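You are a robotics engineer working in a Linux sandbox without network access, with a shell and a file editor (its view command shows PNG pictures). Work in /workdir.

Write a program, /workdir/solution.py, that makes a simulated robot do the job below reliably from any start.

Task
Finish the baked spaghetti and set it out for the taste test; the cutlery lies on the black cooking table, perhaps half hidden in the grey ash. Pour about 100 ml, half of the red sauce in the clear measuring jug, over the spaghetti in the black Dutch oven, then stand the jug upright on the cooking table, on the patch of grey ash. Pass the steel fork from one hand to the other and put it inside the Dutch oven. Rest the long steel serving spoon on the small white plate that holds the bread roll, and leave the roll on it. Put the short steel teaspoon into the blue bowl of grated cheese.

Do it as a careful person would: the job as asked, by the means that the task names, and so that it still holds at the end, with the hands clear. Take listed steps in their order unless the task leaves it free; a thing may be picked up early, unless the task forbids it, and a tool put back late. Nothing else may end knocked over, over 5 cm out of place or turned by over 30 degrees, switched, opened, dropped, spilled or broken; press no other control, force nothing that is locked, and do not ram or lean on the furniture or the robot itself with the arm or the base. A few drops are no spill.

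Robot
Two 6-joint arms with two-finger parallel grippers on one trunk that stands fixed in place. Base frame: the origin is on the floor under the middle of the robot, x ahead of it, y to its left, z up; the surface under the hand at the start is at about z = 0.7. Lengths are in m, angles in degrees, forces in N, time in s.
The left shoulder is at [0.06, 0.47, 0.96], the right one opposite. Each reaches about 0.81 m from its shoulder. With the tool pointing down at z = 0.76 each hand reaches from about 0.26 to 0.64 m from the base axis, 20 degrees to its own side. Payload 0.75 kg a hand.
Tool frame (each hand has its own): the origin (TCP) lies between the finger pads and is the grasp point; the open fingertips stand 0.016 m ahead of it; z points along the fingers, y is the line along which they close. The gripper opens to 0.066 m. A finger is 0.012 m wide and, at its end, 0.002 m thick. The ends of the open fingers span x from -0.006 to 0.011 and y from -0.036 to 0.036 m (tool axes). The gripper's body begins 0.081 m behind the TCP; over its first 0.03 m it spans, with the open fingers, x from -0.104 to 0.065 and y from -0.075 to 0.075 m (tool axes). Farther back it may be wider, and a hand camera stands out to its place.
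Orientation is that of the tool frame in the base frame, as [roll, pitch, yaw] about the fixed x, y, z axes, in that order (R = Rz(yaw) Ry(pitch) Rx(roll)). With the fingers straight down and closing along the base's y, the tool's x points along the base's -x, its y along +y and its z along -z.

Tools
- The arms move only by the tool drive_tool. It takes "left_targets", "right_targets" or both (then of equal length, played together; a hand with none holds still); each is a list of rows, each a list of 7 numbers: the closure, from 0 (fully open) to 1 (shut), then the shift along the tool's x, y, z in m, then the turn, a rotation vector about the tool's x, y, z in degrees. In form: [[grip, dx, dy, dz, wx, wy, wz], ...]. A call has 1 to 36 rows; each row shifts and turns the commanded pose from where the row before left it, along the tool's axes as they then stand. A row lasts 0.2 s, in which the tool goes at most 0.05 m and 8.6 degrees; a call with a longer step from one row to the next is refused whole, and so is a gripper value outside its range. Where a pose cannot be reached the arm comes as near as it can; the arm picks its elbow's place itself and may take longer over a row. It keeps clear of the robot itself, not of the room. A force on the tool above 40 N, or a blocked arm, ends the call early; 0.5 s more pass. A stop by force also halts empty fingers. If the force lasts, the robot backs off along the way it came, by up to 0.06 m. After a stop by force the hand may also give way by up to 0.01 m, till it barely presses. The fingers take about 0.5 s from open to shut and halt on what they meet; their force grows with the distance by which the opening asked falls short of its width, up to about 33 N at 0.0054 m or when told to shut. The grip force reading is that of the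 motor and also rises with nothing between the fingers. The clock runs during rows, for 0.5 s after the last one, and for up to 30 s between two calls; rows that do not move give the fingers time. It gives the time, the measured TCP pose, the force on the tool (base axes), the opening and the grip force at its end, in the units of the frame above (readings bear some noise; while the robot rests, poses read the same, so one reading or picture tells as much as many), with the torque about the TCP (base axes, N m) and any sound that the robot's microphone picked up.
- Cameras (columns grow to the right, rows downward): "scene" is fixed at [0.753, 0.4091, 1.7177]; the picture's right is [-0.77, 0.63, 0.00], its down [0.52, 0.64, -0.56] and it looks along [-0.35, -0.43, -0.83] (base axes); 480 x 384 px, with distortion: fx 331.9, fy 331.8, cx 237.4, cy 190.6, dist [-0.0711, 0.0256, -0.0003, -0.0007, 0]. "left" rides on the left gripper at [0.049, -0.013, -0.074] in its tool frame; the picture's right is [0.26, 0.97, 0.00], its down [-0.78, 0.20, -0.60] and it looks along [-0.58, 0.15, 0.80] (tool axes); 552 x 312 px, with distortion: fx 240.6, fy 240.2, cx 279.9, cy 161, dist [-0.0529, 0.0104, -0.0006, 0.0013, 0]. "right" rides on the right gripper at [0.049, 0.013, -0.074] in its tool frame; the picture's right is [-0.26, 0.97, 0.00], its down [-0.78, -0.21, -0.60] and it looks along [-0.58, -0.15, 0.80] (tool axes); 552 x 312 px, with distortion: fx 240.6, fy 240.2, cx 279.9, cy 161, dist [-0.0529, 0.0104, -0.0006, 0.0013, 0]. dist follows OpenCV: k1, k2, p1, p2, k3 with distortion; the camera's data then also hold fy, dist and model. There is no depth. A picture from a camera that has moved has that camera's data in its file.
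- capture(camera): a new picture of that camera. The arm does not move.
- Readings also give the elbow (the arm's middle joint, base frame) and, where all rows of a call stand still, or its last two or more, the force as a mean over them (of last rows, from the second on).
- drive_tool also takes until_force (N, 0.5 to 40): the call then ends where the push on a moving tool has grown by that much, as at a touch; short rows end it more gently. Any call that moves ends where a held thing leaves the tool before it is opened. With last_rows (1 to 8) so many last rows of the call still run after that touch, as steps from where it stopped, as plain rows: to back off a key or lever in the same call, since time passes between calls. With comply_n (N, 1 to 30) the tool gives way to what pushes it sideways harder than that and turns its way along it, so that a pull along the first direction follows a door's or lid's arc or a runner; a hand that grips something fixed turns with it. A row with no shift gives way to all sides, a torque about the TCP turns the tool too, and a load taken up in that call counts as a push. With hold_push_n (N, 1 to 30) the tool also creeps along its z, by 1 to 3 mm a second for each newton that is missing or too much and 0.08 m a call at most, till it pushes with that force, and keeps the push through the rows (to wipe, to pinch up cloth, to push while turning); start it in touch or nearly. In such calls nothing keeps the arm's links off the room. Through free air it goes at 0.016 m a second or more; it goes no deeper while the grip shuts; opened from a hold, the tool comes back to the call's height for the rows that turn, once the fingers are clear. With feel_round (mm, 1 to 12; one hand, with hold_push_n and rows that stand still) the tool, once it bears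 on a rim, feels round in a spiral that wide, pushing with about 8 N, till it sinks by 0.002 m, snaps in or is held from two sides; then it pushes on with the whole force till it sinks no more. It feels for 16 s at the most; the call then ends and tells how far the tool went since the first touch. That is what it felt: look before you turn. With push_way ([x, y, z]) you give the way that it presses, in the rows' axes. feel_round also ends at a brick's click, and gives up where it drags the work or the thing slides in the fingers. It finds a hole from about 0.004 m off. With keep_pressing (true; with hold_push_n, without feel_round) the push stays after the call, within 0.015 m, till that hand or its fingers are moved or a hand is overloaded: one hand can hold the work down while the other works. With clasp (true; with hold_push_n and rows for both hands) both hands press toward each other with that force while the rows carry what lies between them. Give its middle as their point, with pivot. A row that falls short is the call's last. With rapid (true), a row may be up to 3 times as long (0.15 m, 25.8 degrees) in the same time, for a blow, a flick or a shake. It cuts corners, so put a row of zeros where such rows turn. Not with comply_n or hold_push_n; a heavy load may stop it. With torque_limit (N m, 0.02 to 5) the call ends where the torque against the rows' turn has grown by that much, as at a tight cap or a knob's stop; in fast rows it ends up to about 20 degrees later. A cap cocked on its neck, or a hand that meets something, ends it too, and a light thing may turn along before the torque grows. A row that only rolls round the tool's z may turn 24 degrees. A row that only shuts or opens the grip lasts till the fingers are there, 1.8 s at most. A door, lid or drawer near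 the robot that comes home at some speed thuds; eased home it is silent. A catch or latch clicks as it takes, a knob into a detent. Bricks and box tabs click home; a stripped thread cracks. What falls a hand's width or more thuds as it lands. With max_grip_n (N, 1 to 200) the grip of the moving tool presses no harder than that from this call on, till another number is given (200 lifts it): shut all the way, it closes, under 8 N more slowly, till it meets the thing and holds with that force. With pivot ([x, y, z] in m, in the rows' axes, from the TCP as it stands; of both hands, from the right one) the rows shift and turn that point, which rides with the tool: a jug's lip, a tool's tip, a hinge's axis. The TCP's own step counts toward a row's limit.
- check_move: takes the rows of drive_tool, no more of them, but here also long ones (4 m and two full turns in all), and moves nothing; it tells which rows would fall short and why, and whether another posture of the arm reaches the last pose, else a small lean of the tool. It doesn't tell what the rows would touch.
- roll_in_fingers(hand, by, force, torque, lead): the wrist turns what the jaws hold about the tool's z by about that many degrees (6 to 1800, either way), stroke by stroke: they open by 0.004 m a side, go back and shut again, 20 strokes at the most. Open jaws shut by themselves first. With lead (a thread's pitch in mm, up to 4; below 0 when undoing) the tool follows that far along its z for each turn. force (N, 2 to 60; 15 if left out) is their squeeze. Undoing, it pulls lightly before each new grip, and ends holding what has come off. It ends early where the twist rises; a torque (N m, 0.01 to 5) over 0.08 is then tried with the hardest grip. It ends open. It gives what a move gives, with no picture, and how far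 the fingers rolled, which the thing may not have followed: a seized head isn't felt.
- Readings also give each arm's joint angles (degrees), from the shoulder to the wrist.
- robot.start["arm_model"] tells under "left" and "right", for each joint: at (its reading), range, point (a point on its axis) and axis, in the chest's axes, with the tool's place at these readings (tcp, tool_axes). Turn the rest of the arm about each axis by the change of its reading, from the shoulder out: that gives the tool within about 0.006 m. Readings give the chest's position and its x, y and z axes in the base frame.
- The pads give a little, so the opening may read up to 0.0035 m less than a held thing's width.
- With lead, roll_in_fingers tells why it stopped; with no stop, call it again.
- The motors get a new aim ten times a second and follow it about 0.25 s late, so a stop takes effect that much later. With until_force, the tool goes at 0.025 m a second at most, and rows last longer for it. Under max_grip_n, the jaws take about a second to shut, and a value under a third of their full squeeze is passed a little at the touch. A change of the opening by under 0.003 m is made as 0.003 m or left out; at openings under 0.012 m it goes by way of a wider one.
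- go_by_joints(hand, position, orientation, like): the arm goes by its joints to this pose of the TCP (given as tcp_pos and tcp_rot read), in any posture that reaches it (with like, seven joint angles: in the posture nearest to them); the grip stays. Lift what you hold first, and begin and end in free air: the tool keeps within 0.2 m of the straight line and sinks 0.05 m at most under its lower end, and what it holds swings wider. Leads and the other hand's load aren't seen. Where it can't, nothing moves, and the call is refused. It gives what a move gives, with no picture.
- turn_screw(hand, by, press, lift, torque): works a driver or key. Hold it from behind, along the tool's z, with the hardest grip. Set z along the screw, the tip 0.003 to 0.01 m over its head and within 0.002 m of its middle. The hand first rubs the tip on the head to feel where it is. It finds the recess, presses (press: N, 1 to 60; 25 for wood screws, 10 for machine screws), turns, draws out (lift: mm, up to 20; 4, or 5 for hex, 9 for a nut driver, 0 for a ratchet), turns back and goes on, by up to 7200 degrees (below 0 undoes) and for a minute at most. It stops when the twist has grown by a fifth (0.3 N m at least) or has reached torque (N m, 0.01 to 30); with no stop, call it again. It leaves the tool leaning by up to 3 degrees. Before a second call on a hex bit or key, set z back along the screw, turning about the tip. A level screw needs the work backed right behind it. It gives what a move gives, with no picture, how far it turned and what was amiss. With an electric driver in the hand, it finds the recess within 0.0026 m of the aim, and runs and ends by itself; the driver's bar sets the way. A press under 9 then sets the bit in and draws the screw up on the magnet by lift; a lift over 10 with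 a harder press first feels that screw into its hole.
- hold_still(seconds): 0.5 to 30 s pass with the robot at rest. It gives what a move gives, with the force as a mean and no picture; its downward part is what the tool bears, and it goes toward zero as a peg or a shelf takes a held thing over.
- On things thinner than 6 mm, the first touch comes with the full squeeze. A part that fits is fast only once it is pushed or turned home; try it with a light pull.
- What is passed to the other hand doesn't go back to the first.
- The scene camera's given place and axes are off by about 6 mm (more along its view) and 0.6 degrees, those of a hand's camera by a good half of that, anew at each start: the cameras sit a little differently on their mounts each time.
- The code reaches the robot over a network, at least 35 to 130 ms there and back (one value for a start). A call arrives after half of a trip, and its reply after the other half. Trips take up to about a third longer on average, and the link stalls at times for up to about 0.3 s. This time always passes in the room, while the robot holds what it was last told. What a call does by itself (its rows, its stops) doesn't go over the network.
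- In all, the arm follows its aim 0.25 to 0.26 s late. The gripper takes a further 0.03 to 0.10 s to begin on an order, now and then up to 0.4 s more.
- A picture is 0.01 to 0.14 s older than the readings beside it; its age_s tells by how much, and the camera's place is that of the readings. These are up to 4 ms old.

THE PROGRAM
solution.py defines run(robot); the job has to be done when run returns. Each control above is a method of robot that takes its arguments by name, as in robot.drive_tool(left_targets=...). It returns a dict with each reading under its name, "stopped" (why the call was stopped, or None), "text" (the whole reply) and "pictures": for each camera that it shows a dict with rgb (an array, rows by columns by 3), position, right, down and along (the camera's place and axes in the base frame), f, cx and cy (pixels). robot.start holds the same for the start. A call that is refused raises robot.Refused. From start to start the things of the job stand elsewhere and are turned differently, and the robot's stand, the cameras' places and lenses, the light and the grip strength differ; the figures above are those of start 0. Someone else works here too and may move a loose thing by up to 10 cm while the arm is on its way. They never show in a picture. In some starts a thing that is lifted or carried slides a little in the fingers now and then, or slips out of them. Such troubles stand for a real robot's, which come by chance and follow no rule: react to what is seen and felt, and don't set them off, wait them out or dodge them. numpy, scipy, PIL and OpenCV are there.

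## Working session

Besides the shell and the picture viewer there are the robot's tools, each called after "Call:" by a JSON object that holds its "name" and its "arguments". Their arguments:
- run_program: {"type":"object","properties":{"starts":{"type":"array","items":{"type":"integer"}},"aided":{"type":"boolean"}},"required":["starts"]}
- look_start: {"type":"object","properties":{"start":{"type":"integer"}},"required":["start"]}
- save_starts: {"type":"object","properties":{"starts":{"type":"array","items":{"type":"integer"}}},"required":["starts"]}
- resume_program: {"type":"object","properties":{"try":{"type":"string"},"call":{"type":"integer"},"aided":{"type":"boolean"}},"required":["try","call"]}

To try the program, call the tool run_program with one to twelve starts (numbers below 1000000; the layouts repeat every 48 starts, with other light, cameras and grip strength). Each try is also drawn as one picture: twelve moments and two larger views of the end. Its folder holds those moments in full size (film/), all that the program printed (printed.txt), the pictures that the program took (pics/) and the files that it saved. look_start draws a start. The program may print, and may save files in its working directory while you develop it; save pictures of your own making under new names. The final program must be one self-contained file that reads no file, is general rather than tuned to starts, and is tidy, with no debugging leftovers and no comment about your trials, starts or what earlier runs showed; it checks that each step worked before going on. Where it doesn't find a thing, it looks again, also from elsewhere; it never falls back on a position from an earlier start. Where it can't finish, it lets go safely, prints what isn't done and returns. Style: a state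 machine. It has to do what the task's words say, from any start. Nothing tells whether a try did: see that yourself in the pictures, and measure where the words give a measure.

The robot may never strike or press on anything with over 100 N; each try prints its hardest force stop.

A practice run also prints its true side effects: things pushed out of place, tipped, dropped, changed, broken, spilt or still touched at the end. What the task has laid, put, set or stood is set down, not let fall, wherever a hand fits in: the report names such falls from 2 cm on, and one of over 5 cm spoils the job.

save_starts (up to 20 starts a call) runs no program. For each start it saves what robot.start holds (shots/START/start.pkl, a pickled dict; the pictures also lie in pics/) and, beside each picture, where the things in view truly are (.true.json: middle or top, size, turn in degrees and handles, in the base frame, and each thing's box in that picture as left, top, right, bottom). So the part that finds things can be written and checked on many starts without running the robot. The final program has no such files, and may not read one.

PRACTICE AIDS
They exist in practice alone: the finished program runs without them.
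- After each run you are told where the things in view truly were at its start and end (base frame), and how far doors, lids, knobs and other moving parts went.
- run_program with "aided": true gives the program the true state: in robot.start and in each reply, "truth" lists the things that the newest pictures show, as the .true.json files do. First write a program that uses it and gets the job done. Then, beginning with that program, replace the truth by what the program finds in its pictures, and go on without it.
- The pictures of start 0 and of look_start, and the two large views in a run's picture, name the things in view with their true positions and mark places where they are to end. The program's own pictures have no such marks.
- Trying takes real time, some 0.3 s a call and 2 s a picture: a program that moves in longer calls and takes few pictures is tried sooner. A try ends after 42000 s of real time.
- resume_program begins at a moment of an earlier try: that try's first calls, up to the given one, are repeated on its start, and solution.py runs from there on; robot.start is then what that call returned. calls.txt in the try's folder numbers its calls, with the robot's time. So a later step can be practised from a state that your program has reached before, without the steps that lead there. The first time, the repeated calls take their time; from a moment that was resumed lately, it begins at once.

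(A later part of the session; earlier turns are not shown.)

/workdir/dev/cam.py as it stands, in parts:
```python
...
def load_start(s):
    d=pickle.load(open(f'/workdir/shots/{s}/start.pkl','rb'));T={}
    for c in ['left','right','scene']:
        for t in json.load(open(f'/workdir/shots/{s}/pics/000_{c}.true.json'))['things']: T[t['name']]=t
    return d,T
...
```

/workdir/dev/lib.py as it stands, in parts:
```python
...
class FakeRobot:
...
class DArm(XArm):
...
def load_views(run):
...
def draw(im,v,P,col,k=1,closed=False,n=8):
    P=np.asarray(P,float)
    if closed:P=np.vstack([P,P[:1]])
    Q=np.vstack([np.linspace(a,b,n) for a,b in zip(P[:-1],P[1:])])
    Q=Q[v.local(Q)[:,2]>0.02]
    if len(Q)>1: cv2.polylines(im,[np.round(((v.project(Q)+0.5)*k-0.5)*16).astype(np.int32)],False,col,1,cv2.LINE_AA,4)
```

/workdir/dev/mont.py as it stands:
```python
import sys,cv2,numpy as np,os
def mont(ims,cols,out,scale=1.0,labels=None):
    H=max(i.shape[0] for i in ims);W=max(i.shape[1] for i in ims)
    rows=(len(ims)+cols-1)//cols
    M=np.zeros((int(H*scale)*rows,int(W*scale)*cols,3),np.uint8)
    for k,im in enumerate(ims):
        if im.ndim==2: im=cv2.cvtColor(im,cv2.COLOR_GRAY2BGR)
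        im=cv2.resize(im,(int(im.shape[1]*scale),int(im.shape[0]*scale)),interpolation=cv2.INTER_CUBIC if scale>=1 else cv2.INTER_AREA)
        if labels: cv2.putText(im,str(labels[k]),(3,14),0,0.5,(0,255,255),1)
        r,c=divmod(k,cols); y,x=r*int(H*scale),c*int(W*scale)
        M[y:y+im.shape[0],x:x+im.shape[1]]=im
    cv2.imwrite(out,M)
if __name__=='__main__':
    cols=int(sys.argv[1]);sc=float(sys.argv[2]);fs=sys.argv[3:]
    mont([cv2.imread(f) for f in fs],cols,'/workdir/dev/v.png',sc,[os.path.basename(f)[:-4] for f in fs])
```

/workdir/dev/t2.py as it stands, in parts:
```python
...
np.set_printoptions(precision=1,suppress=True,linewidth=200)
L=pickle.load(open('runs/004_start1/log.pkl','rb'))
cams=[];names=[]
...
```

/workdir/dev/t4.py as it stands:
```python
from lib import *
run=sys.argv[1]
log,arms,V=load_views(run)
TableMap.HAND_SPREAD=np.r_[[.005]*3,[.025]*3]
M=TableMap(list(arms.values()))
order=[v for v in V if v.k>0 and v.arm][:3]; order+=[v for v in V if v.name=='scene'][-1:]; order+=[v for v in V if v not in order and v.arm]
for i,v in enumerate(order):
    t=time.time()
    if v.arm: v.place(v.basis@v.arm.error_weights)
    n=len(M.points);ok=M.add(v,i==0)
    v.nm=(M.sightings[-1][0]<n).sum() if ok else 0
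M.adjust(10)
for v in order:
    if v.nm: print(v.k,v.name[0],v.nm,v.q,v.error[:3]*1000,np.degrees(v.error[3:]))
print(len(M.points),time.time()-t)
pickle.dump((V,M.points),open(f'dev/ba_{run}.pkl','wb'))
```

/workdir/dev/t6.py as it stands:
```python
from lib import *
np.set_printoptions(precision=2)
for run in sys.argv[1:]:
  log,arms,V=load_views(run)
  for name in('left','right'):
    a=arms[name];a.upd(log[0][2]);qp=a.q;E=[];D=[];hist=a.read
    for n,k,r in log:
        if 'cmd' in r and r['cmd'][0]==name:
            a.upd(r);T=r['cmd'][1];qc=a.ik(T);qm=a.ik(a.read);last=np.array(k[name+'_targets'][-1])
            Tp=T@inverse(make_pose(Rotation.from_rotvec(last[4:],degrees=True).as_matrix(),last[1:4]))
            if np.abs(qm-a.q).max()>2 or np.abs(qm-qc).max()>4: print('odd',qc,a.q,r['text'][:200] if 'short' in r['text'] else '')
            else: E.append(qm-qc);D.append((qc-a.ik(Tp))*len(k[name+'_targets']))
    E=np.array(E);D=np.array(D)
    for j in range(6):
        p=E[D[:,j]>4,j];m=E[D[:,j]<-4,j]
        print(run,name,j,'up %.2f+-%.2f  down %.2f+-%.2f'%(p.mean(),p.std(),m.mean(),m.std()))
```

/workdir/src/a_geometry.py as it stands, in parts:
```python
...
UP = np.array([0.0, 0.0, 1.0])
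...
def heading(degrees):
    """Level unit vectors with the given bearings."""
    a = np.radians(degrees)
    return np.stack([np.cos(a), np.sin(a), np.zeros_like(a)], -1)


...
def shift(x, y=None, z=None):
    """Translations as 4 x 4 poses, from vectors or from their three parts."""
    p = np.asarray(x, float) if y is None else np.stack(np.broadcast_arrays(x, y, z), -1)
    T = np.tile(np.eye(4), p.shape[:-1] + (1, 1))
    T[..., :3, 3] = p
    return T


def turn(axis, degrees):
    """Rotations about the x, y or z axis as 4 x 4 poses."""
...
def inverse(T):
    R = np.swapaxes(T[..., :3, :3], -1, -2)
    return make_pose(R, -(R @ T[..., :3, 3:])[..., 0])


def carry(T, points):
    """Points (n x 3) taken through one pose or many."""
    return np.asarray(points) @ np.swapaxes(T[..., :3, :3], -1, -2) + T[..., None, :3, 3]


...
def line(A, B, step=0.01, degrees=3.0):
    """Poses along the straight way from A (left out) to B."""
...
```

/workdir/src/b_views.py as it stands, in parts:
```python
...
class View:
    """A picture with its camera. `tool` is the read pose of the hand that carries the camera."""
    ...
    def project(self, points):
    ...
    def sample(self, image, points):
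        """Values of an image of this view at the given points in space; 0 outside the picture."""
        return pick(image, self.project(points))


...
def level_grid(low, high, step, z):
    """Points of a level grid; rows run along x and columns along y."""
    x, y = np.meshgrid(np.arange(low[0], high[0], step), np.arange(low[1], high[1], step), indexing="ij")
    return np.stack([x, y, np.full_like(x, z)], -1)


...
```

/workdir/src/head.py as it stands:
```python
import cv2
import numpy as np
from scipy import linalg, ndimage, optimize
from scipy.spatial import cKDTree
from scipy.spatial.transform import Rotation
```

```bash
cd /workdir; python3 dev/t6.py 005_start32 005_start44 2>&1 | grep ' up '; cat > dev/t7.py <<'E'
from lib import *
for run in sys.argv[1:]:
  log,arms,V=load_views(run);c=0
  for i,(n,k,r) in enumerate(log):
    if n=='drive_tool':
        ls=[l for l in r['text'].split('\n') if not any(l.startswith(p) for p in('clock','left_','right_','chest')) and 'joints allow' not in l]
        name=list(k)[0][:-8]
        if ls and c<5: c+=1;print(run,i,len(k[name+'_targets']),r[name+'_joint angles'],r[name+'_tcp_pos'],ls,[x for x in r if not x.startswith(('left','right','chest'))])
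E
python3 dev/t7.py 005_start32 005_start44
```

```text
005_start32 left 0 up -0.15+-0.38  down 0.14+-0.10
005_start32 left 1 up -0.63+-0.32  down 1.57+-0.52
005_start32 left 2 up -0.48+-0.45  down 0.50+-0.53
005_start32 left 3 up -0.55+-0.44  down 0.10+-0.41
005_start32 left 4 up -0.38+-0.30  down 0.26+-0.31
005_start32 left 5 up -0.13+-0.42  down 0.37+-0.36
005_start32 right 0 up -0.29+-0.39  down -0.06+-0.36
005_start32 right 1 up -1.04+-0.28  down 0.91+-0.55
005_start32 right 2 up -0.52+-0.37  down 1.14+-0.50
005_start32 right 3 up -0.07+-0.56  down 0.45+-0.58
005_start32 right 4 up -0.48+-0.41  down 0.49+-0.36
005_start32 right 5 up -0.50+-0.51  down 0.28+-0.91
005_start44 left 0 up -0.16+-0.31  down 0.27+-0.12
005_start44 left 1 up -0.67+-0.28  down 1.69+-0.53
005_start44 left 2 up -0.73+-0.22  down 0.52+-0.27
005_start44 left 3 up -0.22+-0.56  down 0.43+-0.47
005_start44 left 4 up -0.24+-0.24  down 0.54+-0.21
005_start44 left 5 up -0.46+-0.46  down 0.30+-0.32
005_start44 right 0 up -0.46+-0.36  down -0.16+-0.39
005_start44 right 1 up -0.68+-0.33  down 1.43+-0.56
005_start44 right 2 up -0.65+-0.40  down 0.60+-0.47
005_start44 right 3 up 0.06+-0.74  down 0.60+-0.32
005_start44 right 4 up -0.25+-0.35  down 0.77+-0.42
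005_start44 right 5 up -0.56+-0.46  down 0.04+-0.55
005_start32 87 28 [-7.7, 6.5, 0.0, 122.1, 42.6, 49.4, -175.0] [0.4303, 0.4164, 0.8962] ['left hand out of reach, approached as far as the arm can: row 24 (row 24: joint 6 at its end (1 is at the shoulder); short by 0.009 m and 0.0 degrees)'] ['stopped', 'text', 'clock', 'truth', 'pictures', 'cmd']
005_start32 89 11 [-6.2, 7.1, 0.0, 121.1, 40.4, 49.3, -175.0] [0.4312, 0.4117, 0.8936] ['left hand out of reach, approached as far as the arm can: row 1 (row 1: joint 6 at its end (1 is at the shoulder); short by 0.005 m and 4.0 degrees)'] ['stopped', 'text', 'clock', 'truth', 'pictures', 'cmd']
005_start32 91 3 [-6.0, 7.2, 0.0, 120.7, 39.8, 49.3, -175.0] [0.4327, 0.4114, 0.8941] ['left hand out of reach, approached as far as the arm can: row 1 (row 1: joint 6 at its end (1 is at the shoulder); short by 0.001 m and 7.0 degrees)'] ['stopped', 'text', 'clock', 'truth', 'pictures', 'cmd']
005_start32 93 2 [-5.9, 7.2, 0.0, 120.5, 39.6, 49.5, -175.0] [0.4334, 0.4113, 0.895] ['left hand out of reach, approached as far as the arm can: row 1 (row 1: joint 6 at its end (1 is at the shoulder); short by 0.01 m and 7.0 degrees)'] ['stopped', 'text', 'clock', 'truth', 'pictures', 'cmd']
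005_start32 95 8 [-5.7, 7.4, 0.0, 119.9, 39.2, 49.9, -175.0] [0.435, 0.4105, 0.8956] ['left hand out of reach, approached as far as the arm can: row 1 (row 1: joint 6 at its end (1 is at the shoulder); short by 0.008 m and 6.0 degrees)'] ['stopped', 'text', 'clock', 'truth', 'pictures', 'cmd']
005_start44 78 25 [1.4, 5.2, 0.0, 140.3, 54.0, 34.5, -175.4] [0.3526, 0.3712, 0.8328] ['left hand out of reach, approached as far as the arm can: row 24 (row 24: joint 6 at its end (1 is at the shoulder); short by 0.019 m and 0.0 degrees)'] ['stopped', 'text', 'clock', 'truth', 'pictures', 'cmd']
005_start44 80 14 [1.8, 5.5, 0.0, 140.3, 53.2, 34.5, -175.5] [0.3498, 0.3699, 0.8304] ['left hand out of reach, approached as far as the arm can: row 1 (row 1: joint 6 at its end (1 is at the shoulder); short by 0.009 m and 6.0 degrees)'] ['stopped', 'text', 'clock', 'truth', 'pictures', 'cmd']
005_start44 86 21 [10.6, 1.8, 0.0, 134.0, -28.0, 57.1, -175.2] [0.3178, 0.5018, 0.8617] ['left hand out of reach, approached as far as the arm can: row 11 (row 11: joint 6 at its end (1 is at the shoulder); short by 0.001 m and 7.0 degrees)'] ['stopped', 'text', 'clock', 'truth', 'pictures', 'cmd']
005_start44 128 12 [13.7, -13.3, 0.0, 92.9, -30.1, 86.0, -175.2] [0.403, 0.4891, 1.1525] ['left hand out of reach, approached as far as the arm can: row 10 (row 10: joint 6 at its end (1 is at the shoulder); short by 0.023 m and 1.0 degrees)'] ['stopped', 'text', 'clock', 'truth', 'pictures', 'cmd']
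005_start44 133 12 [13.7, -13.4, 0.0, 93.1, -30.0, 85.9, -175.4] [0.4026, 0.4892, 1.1525] ['left hand out of reach, approached as far as the arm can: row 1 (row 1: joint 6 at its end (1 is at the shoulder); short by 0.001 m and 7.0 degrees)'] ['stopped', 'text', 'clock', 'truth', 'pictures', 'cmd']
```

```bash
cd /workdir; cat > dev/t8.py <<'E'
from lib import *
run='005_start32'
V,_=pickle.load(open(f'dev/ba_{run}.pkl','rb'))
vs=[v for v in V if v.k in(25,27,29,31,33,35,37,43,105,107,109,111,117,119) ]
def red(v):
    f=cv2.GaussianBlur(v.rgb.astype(np.float32),(0,0),0.7);return (f[...,0]-f[...,1])/(f[...,0]+20)
# edge points of the sauce silhouette
def hull(v,c,r0,r1,z0,h):
    a=heading(np.arange(0,360,5));P=np.vstack([c+a*r0+UP*z0,c+a*r1+UP*h])
    return cv2.convexHull(v.project(P).astype(np.float32))[:,0]
c=np.array([0.367,-0.026,0.7])
import itertools
def circ(r,z): return heading(np.arange(0,361,10))*r+UP*z
def model():
    L=[circ(.06,.144),circ(.047,.002),circ(.0475,.034)]
    for y in(-.01,.01):
        L.append(np.array([[.058,y,.138],[.088,y,.138],[.1015,y,.125],[.1015,y,.04],[.089,y,.04],[.089,y,.12],[.083,y,.126],[.058,y,.126]]))
    L.append(np.array([[-.052,-.03,.144],[-.0715,0,.145],[-.052,.03,.144]]))
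    return L
def rimcost(x):
    s=0
    for v,g in zip(vs,G):
        s+=v.sample(g,carry(shift(x[0],x[1],.7+x[2]),circ(.0595,.144))).mean()
    return -s
G=[]
for v in vs:
    g=cv2.cvtColor(v.rgb,cv2.COLOR_RGB2GRAY).astype(np.float32);G.append(np.clip(cv2.GaussianBlur(g,(0,0),.8)-cv2.GaussianBlur(g,(0,0),3),-4,4))
best=min(itertools.product(np.arange(.355,.38,.001),np.arange(-.04,-.01,.001),np.arange(-.006,.007,.002)),key=rimcost);print(np.array(best)*1000)
T=shift(best[0],best[1],.7)@turn('z',-91)
ims=[]
for v in vs[:12]:
    k=2.4;im=cv2.resize((255*(v.rgb[...,::-1]/255.)**0.65).astype(np.uint8),None,fx=k,fy=k,interpolation=cv2.INTER_CUBIC)
    for P in model():
        for p in np.vstack([np.linspace(a,b,max(1,int(np.linalg.norm(a-b)/.008)),endpoint=False) for a,b in zip(P[:-1],P[1:])]):
            u=(v.project(carry(T,[p]))[0]+.5)*k-.5;cv2.circle(im,(int(round(u[0])),int(round(u[1]))),1,(0,255,0),-1)
    u=(v.project(carry(T,[[.015,0,.09]]))[0]*k).astype(int);im=cv2.copyMakeBorder(im,250,250,250,250,0)
    u[1]=max(u[1],230)
    ims.append(im[u[1]+20:u[1]+480,u[0]:u[0]+500])
mont(ims,4,'dev/v.png',labels=[v.k for v in vs])
E
python3 dev/t8.py
```

```text
[364. -28.   2.]
```

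View /workdir/dev/v.png

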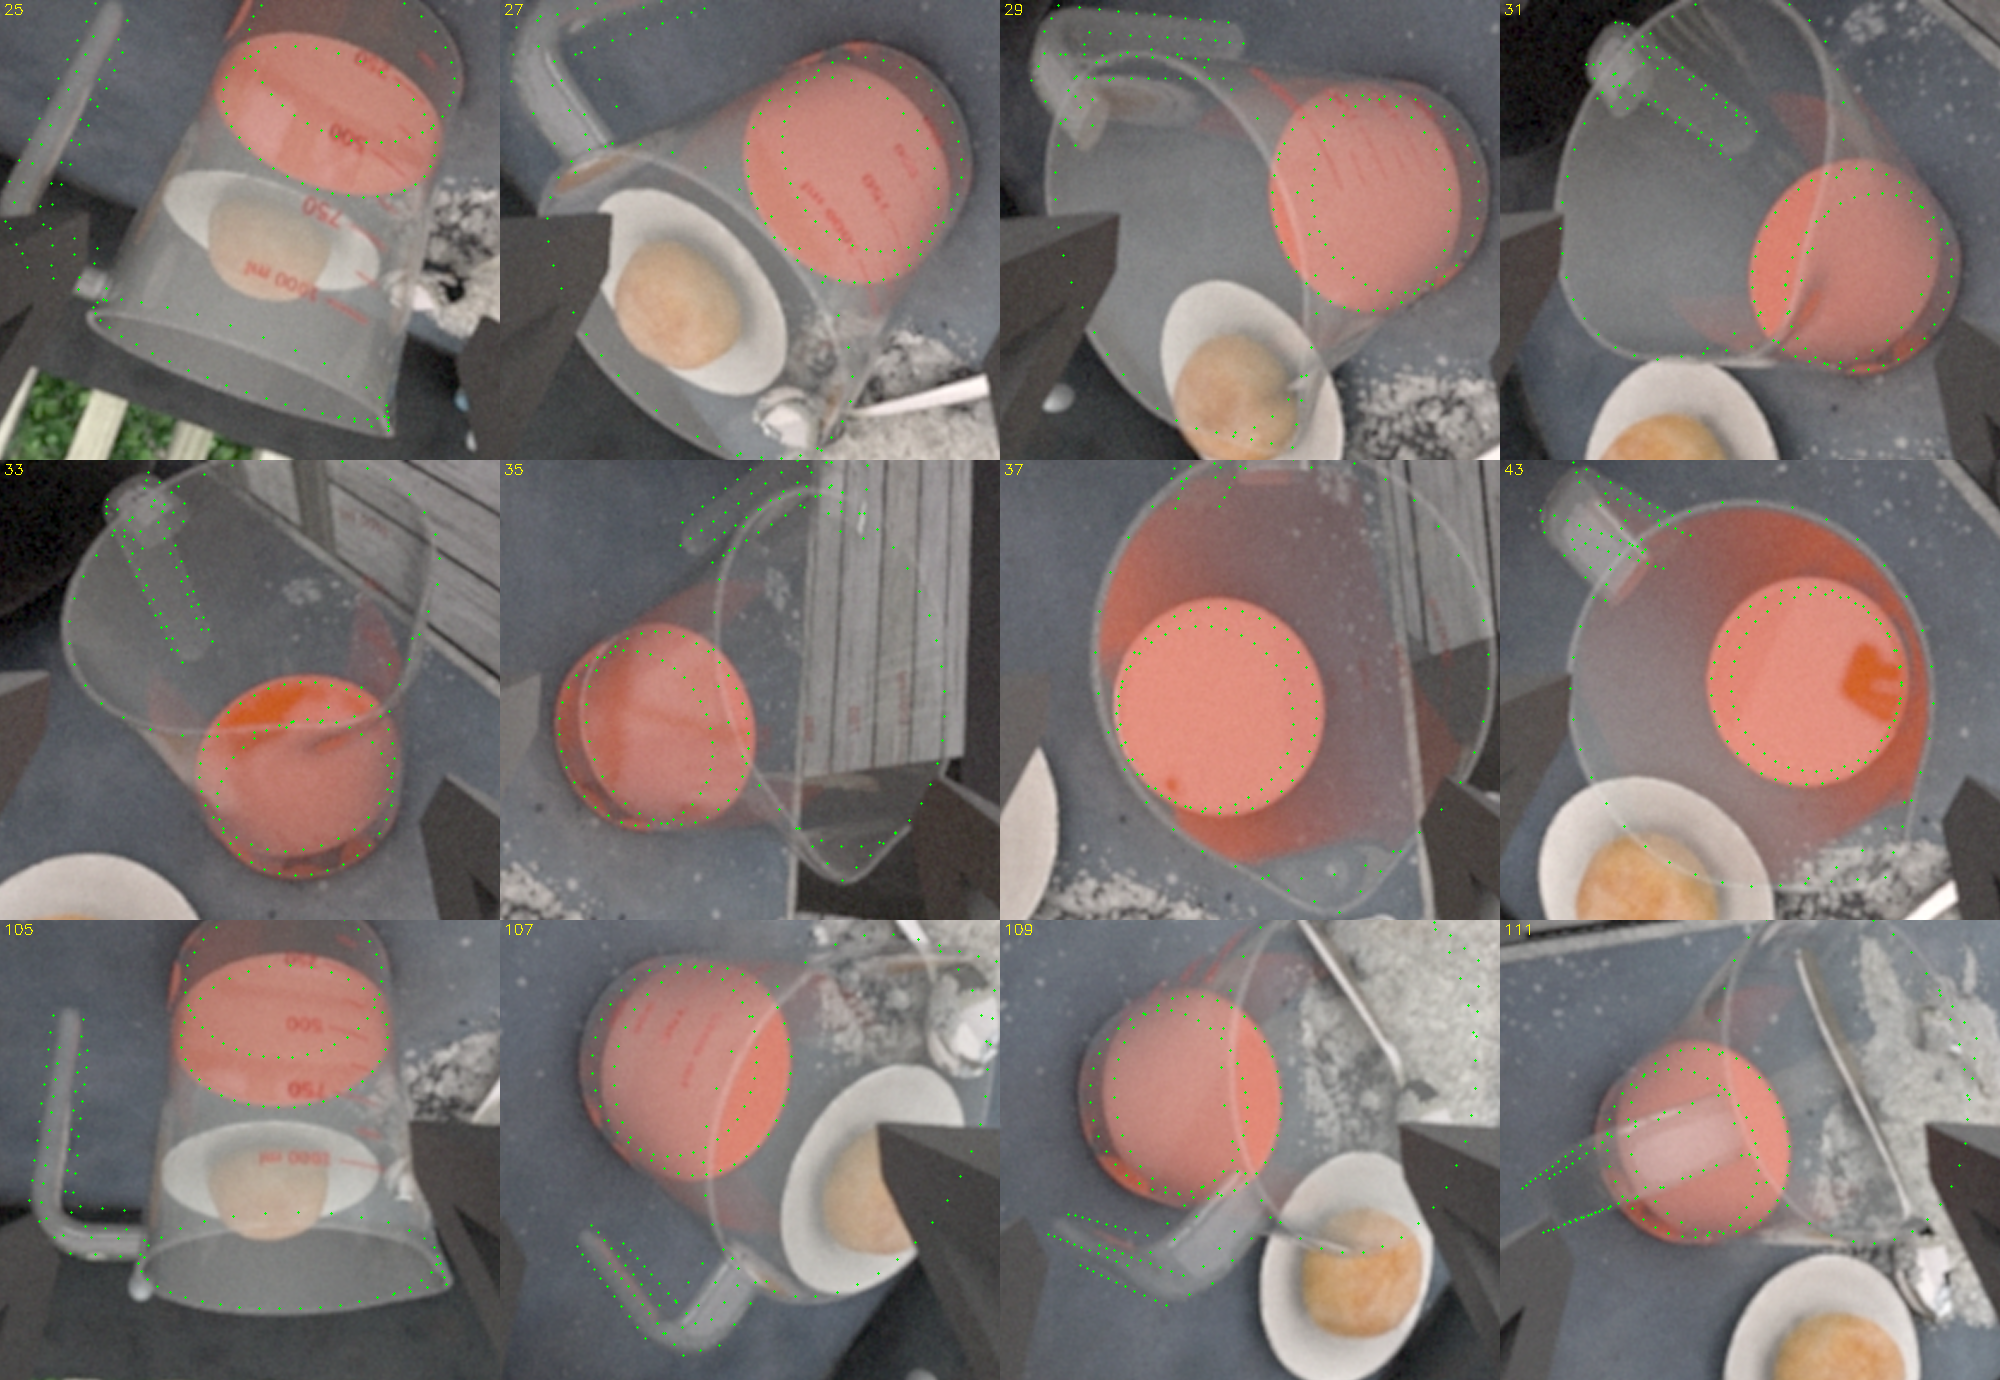

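```bash
cd /workdir
cat > dev/t9.py <<'E'
from lib import *
ims=[];lab=[]
for run,name,ks in [('005_start32','serving spoon',range(47,58)),('005_start32','teaspoon',range(59,73)),('005_start44','teaspoon',range(50,74)),('005_start44','fork',range(64,90)),('005_start32','fork',range(74,90))]:
    V,_=pickle.load(open(f'dev/ba_{run}.pkl','rb'))
    t=[t for v in V for t in v.truth if t['name']==name][0]
    T=shift(t['centre'][0],t['centre'][1],0)@turn('z',t['yaw'])
    g=level_grid((-.15,-.04),(.15,.04),.0004,.708);G=carry(T,g.reshape(-1,3)).reshape(g.shape)
    vs=[v for v in V if v.name=='left' and v.nm>30]
    ends=carry(T,[[x*t['size'][0]/2,0,.708] for x in np.linspace(-1,1,9)])
    vs.sort(key=lambda v:-v.sample(v.open_view,ends).sum()/9+np.linalg.norm(v.eye-T[:3,3]-UP*.7)*1.5)
    for v in vs[:5]:
        im=v.sample(v.rgb,G)[...,::-1].transpose(1,0,2).copy()
        for x in np.arange(-.14,.15,.01): cv2.line(im,(int((x+.15)/.0004),195),(int((x+.15)/.0004),200 if abs(x)>1e-6 else 180),(0,255,0))
        ims.append(im);lab.append(f'{name} {v.k} {np.round(carry(inverse(T),[v.eye])[0]*100)}')
ims=[ims[5*c+r] for c in range(5) for r in range(4)];lab=[lab[5*c+r] for c in range(5) for r in range(4)]
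mont(ims,2,'dev/v.png',labels=lab)
E
python3 dev/t9.py
```

```text
(no output)
```

View /workdir/dev/v.png

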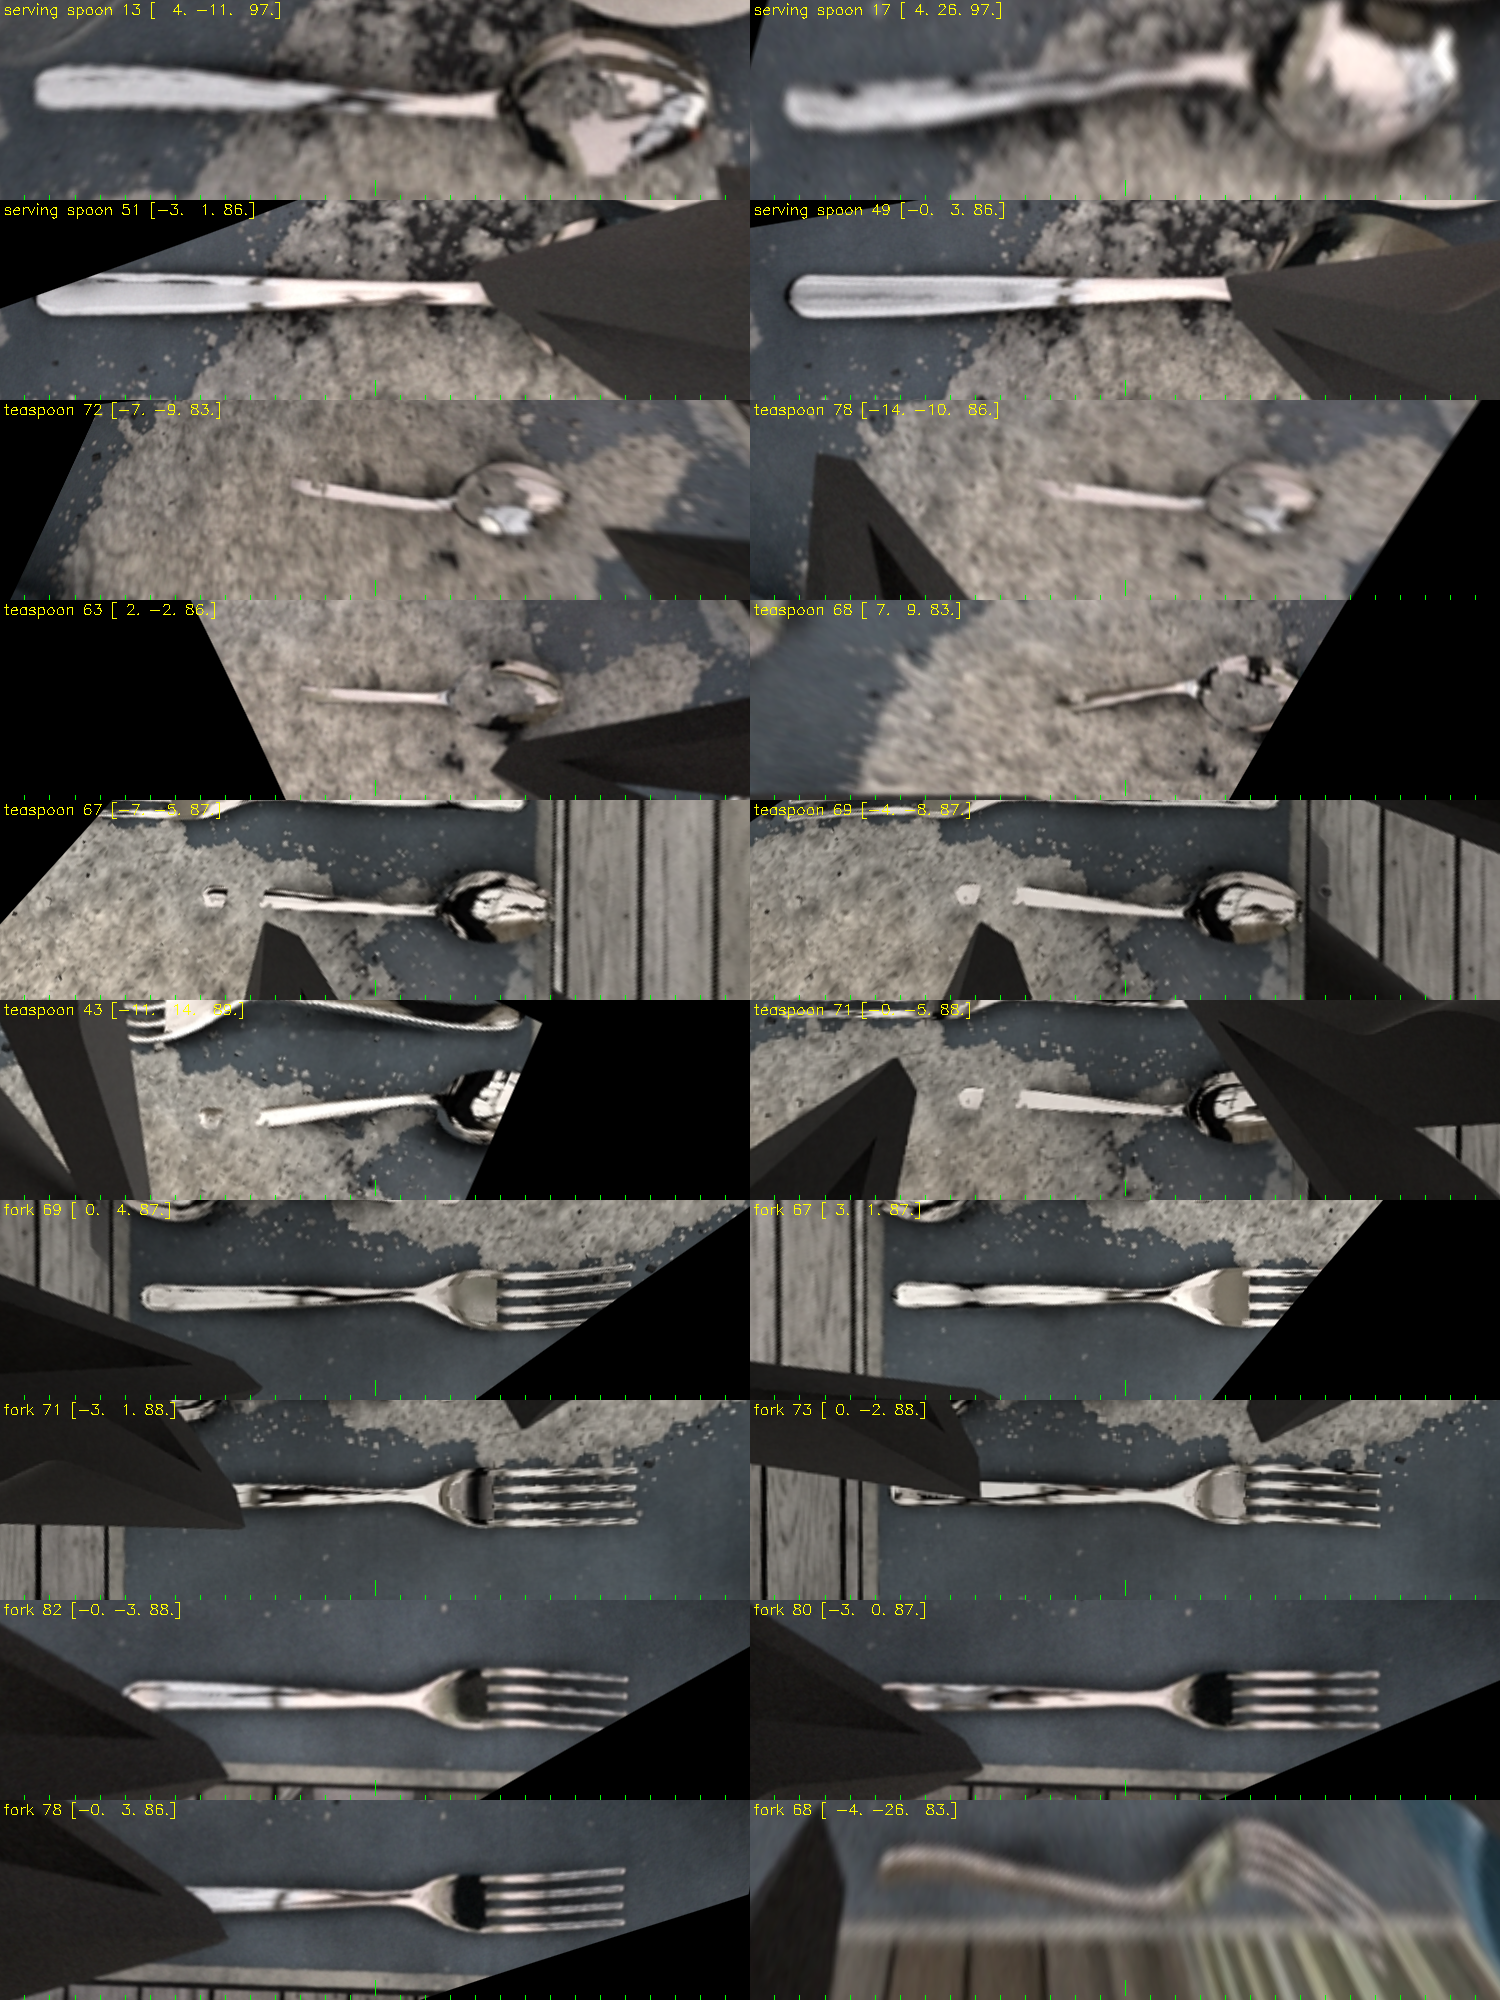

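```bash
cd /workdir; cat > dev/t10.py <<'E'
from lib import *
def edges(x,y,z):
    c=lambda i,j,k:[x[i],y[j],z[k]]
    return [[c(0,0,k),c(1,0,k),c(1,1,k),c(0,1,k),c(0,0,k)] for k in(0,1)]+[[c(i,j,0),c(i,j,1)] for i in(0,1) for j in(0,1)]
PARTS=edges((-.03,.03),(-.075,.075),(-.115,-.081))+edges((-.104,-.06),(-.022,.022),(-.125,-.085))+edges((-.03,.03),(-.032,.032),(-.225,-.115))
def finger(w):
    out=[]
    for s in(1,-1):
        rings=[np.array([[x0,s*(w/2),z],[x1,s*(w/2),z],[x1,s*(w/2+t),z],[x0,s*(w/2+t),z]]) for z,x0,x1,t in[(.016,-.006,.006,.002),(-.03,-.011,.011,.024),(-.06,-.014,.014,.036),(-.081,-.014,.014,.03)]]
        out+=[np.vstack([r,r[:1]]) for r in rings]+[[r[k] for r in rings] for k in range(4)]
    return out
ims=[]
for s,name in[(16,'right'),(2,'left'),(32,'left'),(9,'right'),(15,'left'),(20,'left'),(32,'right'),(13,'right')]:
    d=pickle.load(open(f'shots/{s}/start.pkl','rb'));a=DArm(FakeRobot(d),name);v=View(d['pictures']['scene']);k=4
    im=cv2.resize((255*(v.rgb[...,::-1]/255.)**0.5).astype(np.uint8),None,fx=k,fy=k,interpolation=cv2.INTER_CUBIC)
    for P in PARTS+finger(.066): draw(im,v,carry(a.read,P),(0,255,0),k)
    u=(v.project(carry(a.read,[[0,0,-.1]]))[0]*k).astype(int);im=cv2.copyMakeBorder(im,250,250,250,250,0)
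    ims.append(im[u[1]+20:u[1]+480,u[0]+20:u[0]+480])
log,arms,V=load_views('004_start1') if 0 else (0,0,0)
L=pickle.load(open('runs/004_start1/log.pkl','rb'));d=pickle.load(open('shots/1/start.pkl','rb'));a=DArm(FakeRobot(d),'left')
for r,w in zip([L[19]]+L[21:24],(.066,.033,.016,0)):
    v=View(r['pictures']['left']);im=cv2.resize((255*(v.rgb[...,::-1]/255.)**0.5).astype(np.uint8),None,fx=.83,fy=.83)
    for P in finger(w): draw(im,v,carry(v.pose@inverse(a.mount),P),(0,255,0),.83)
    ims.append(im)
mont(ims,4,'dev/v.png'); cv2.imwrite('dev/v.png',cv2.imread('dev/v.png')[:1190])
E
python3 dev/t10.py
```

```text
(no output)
```

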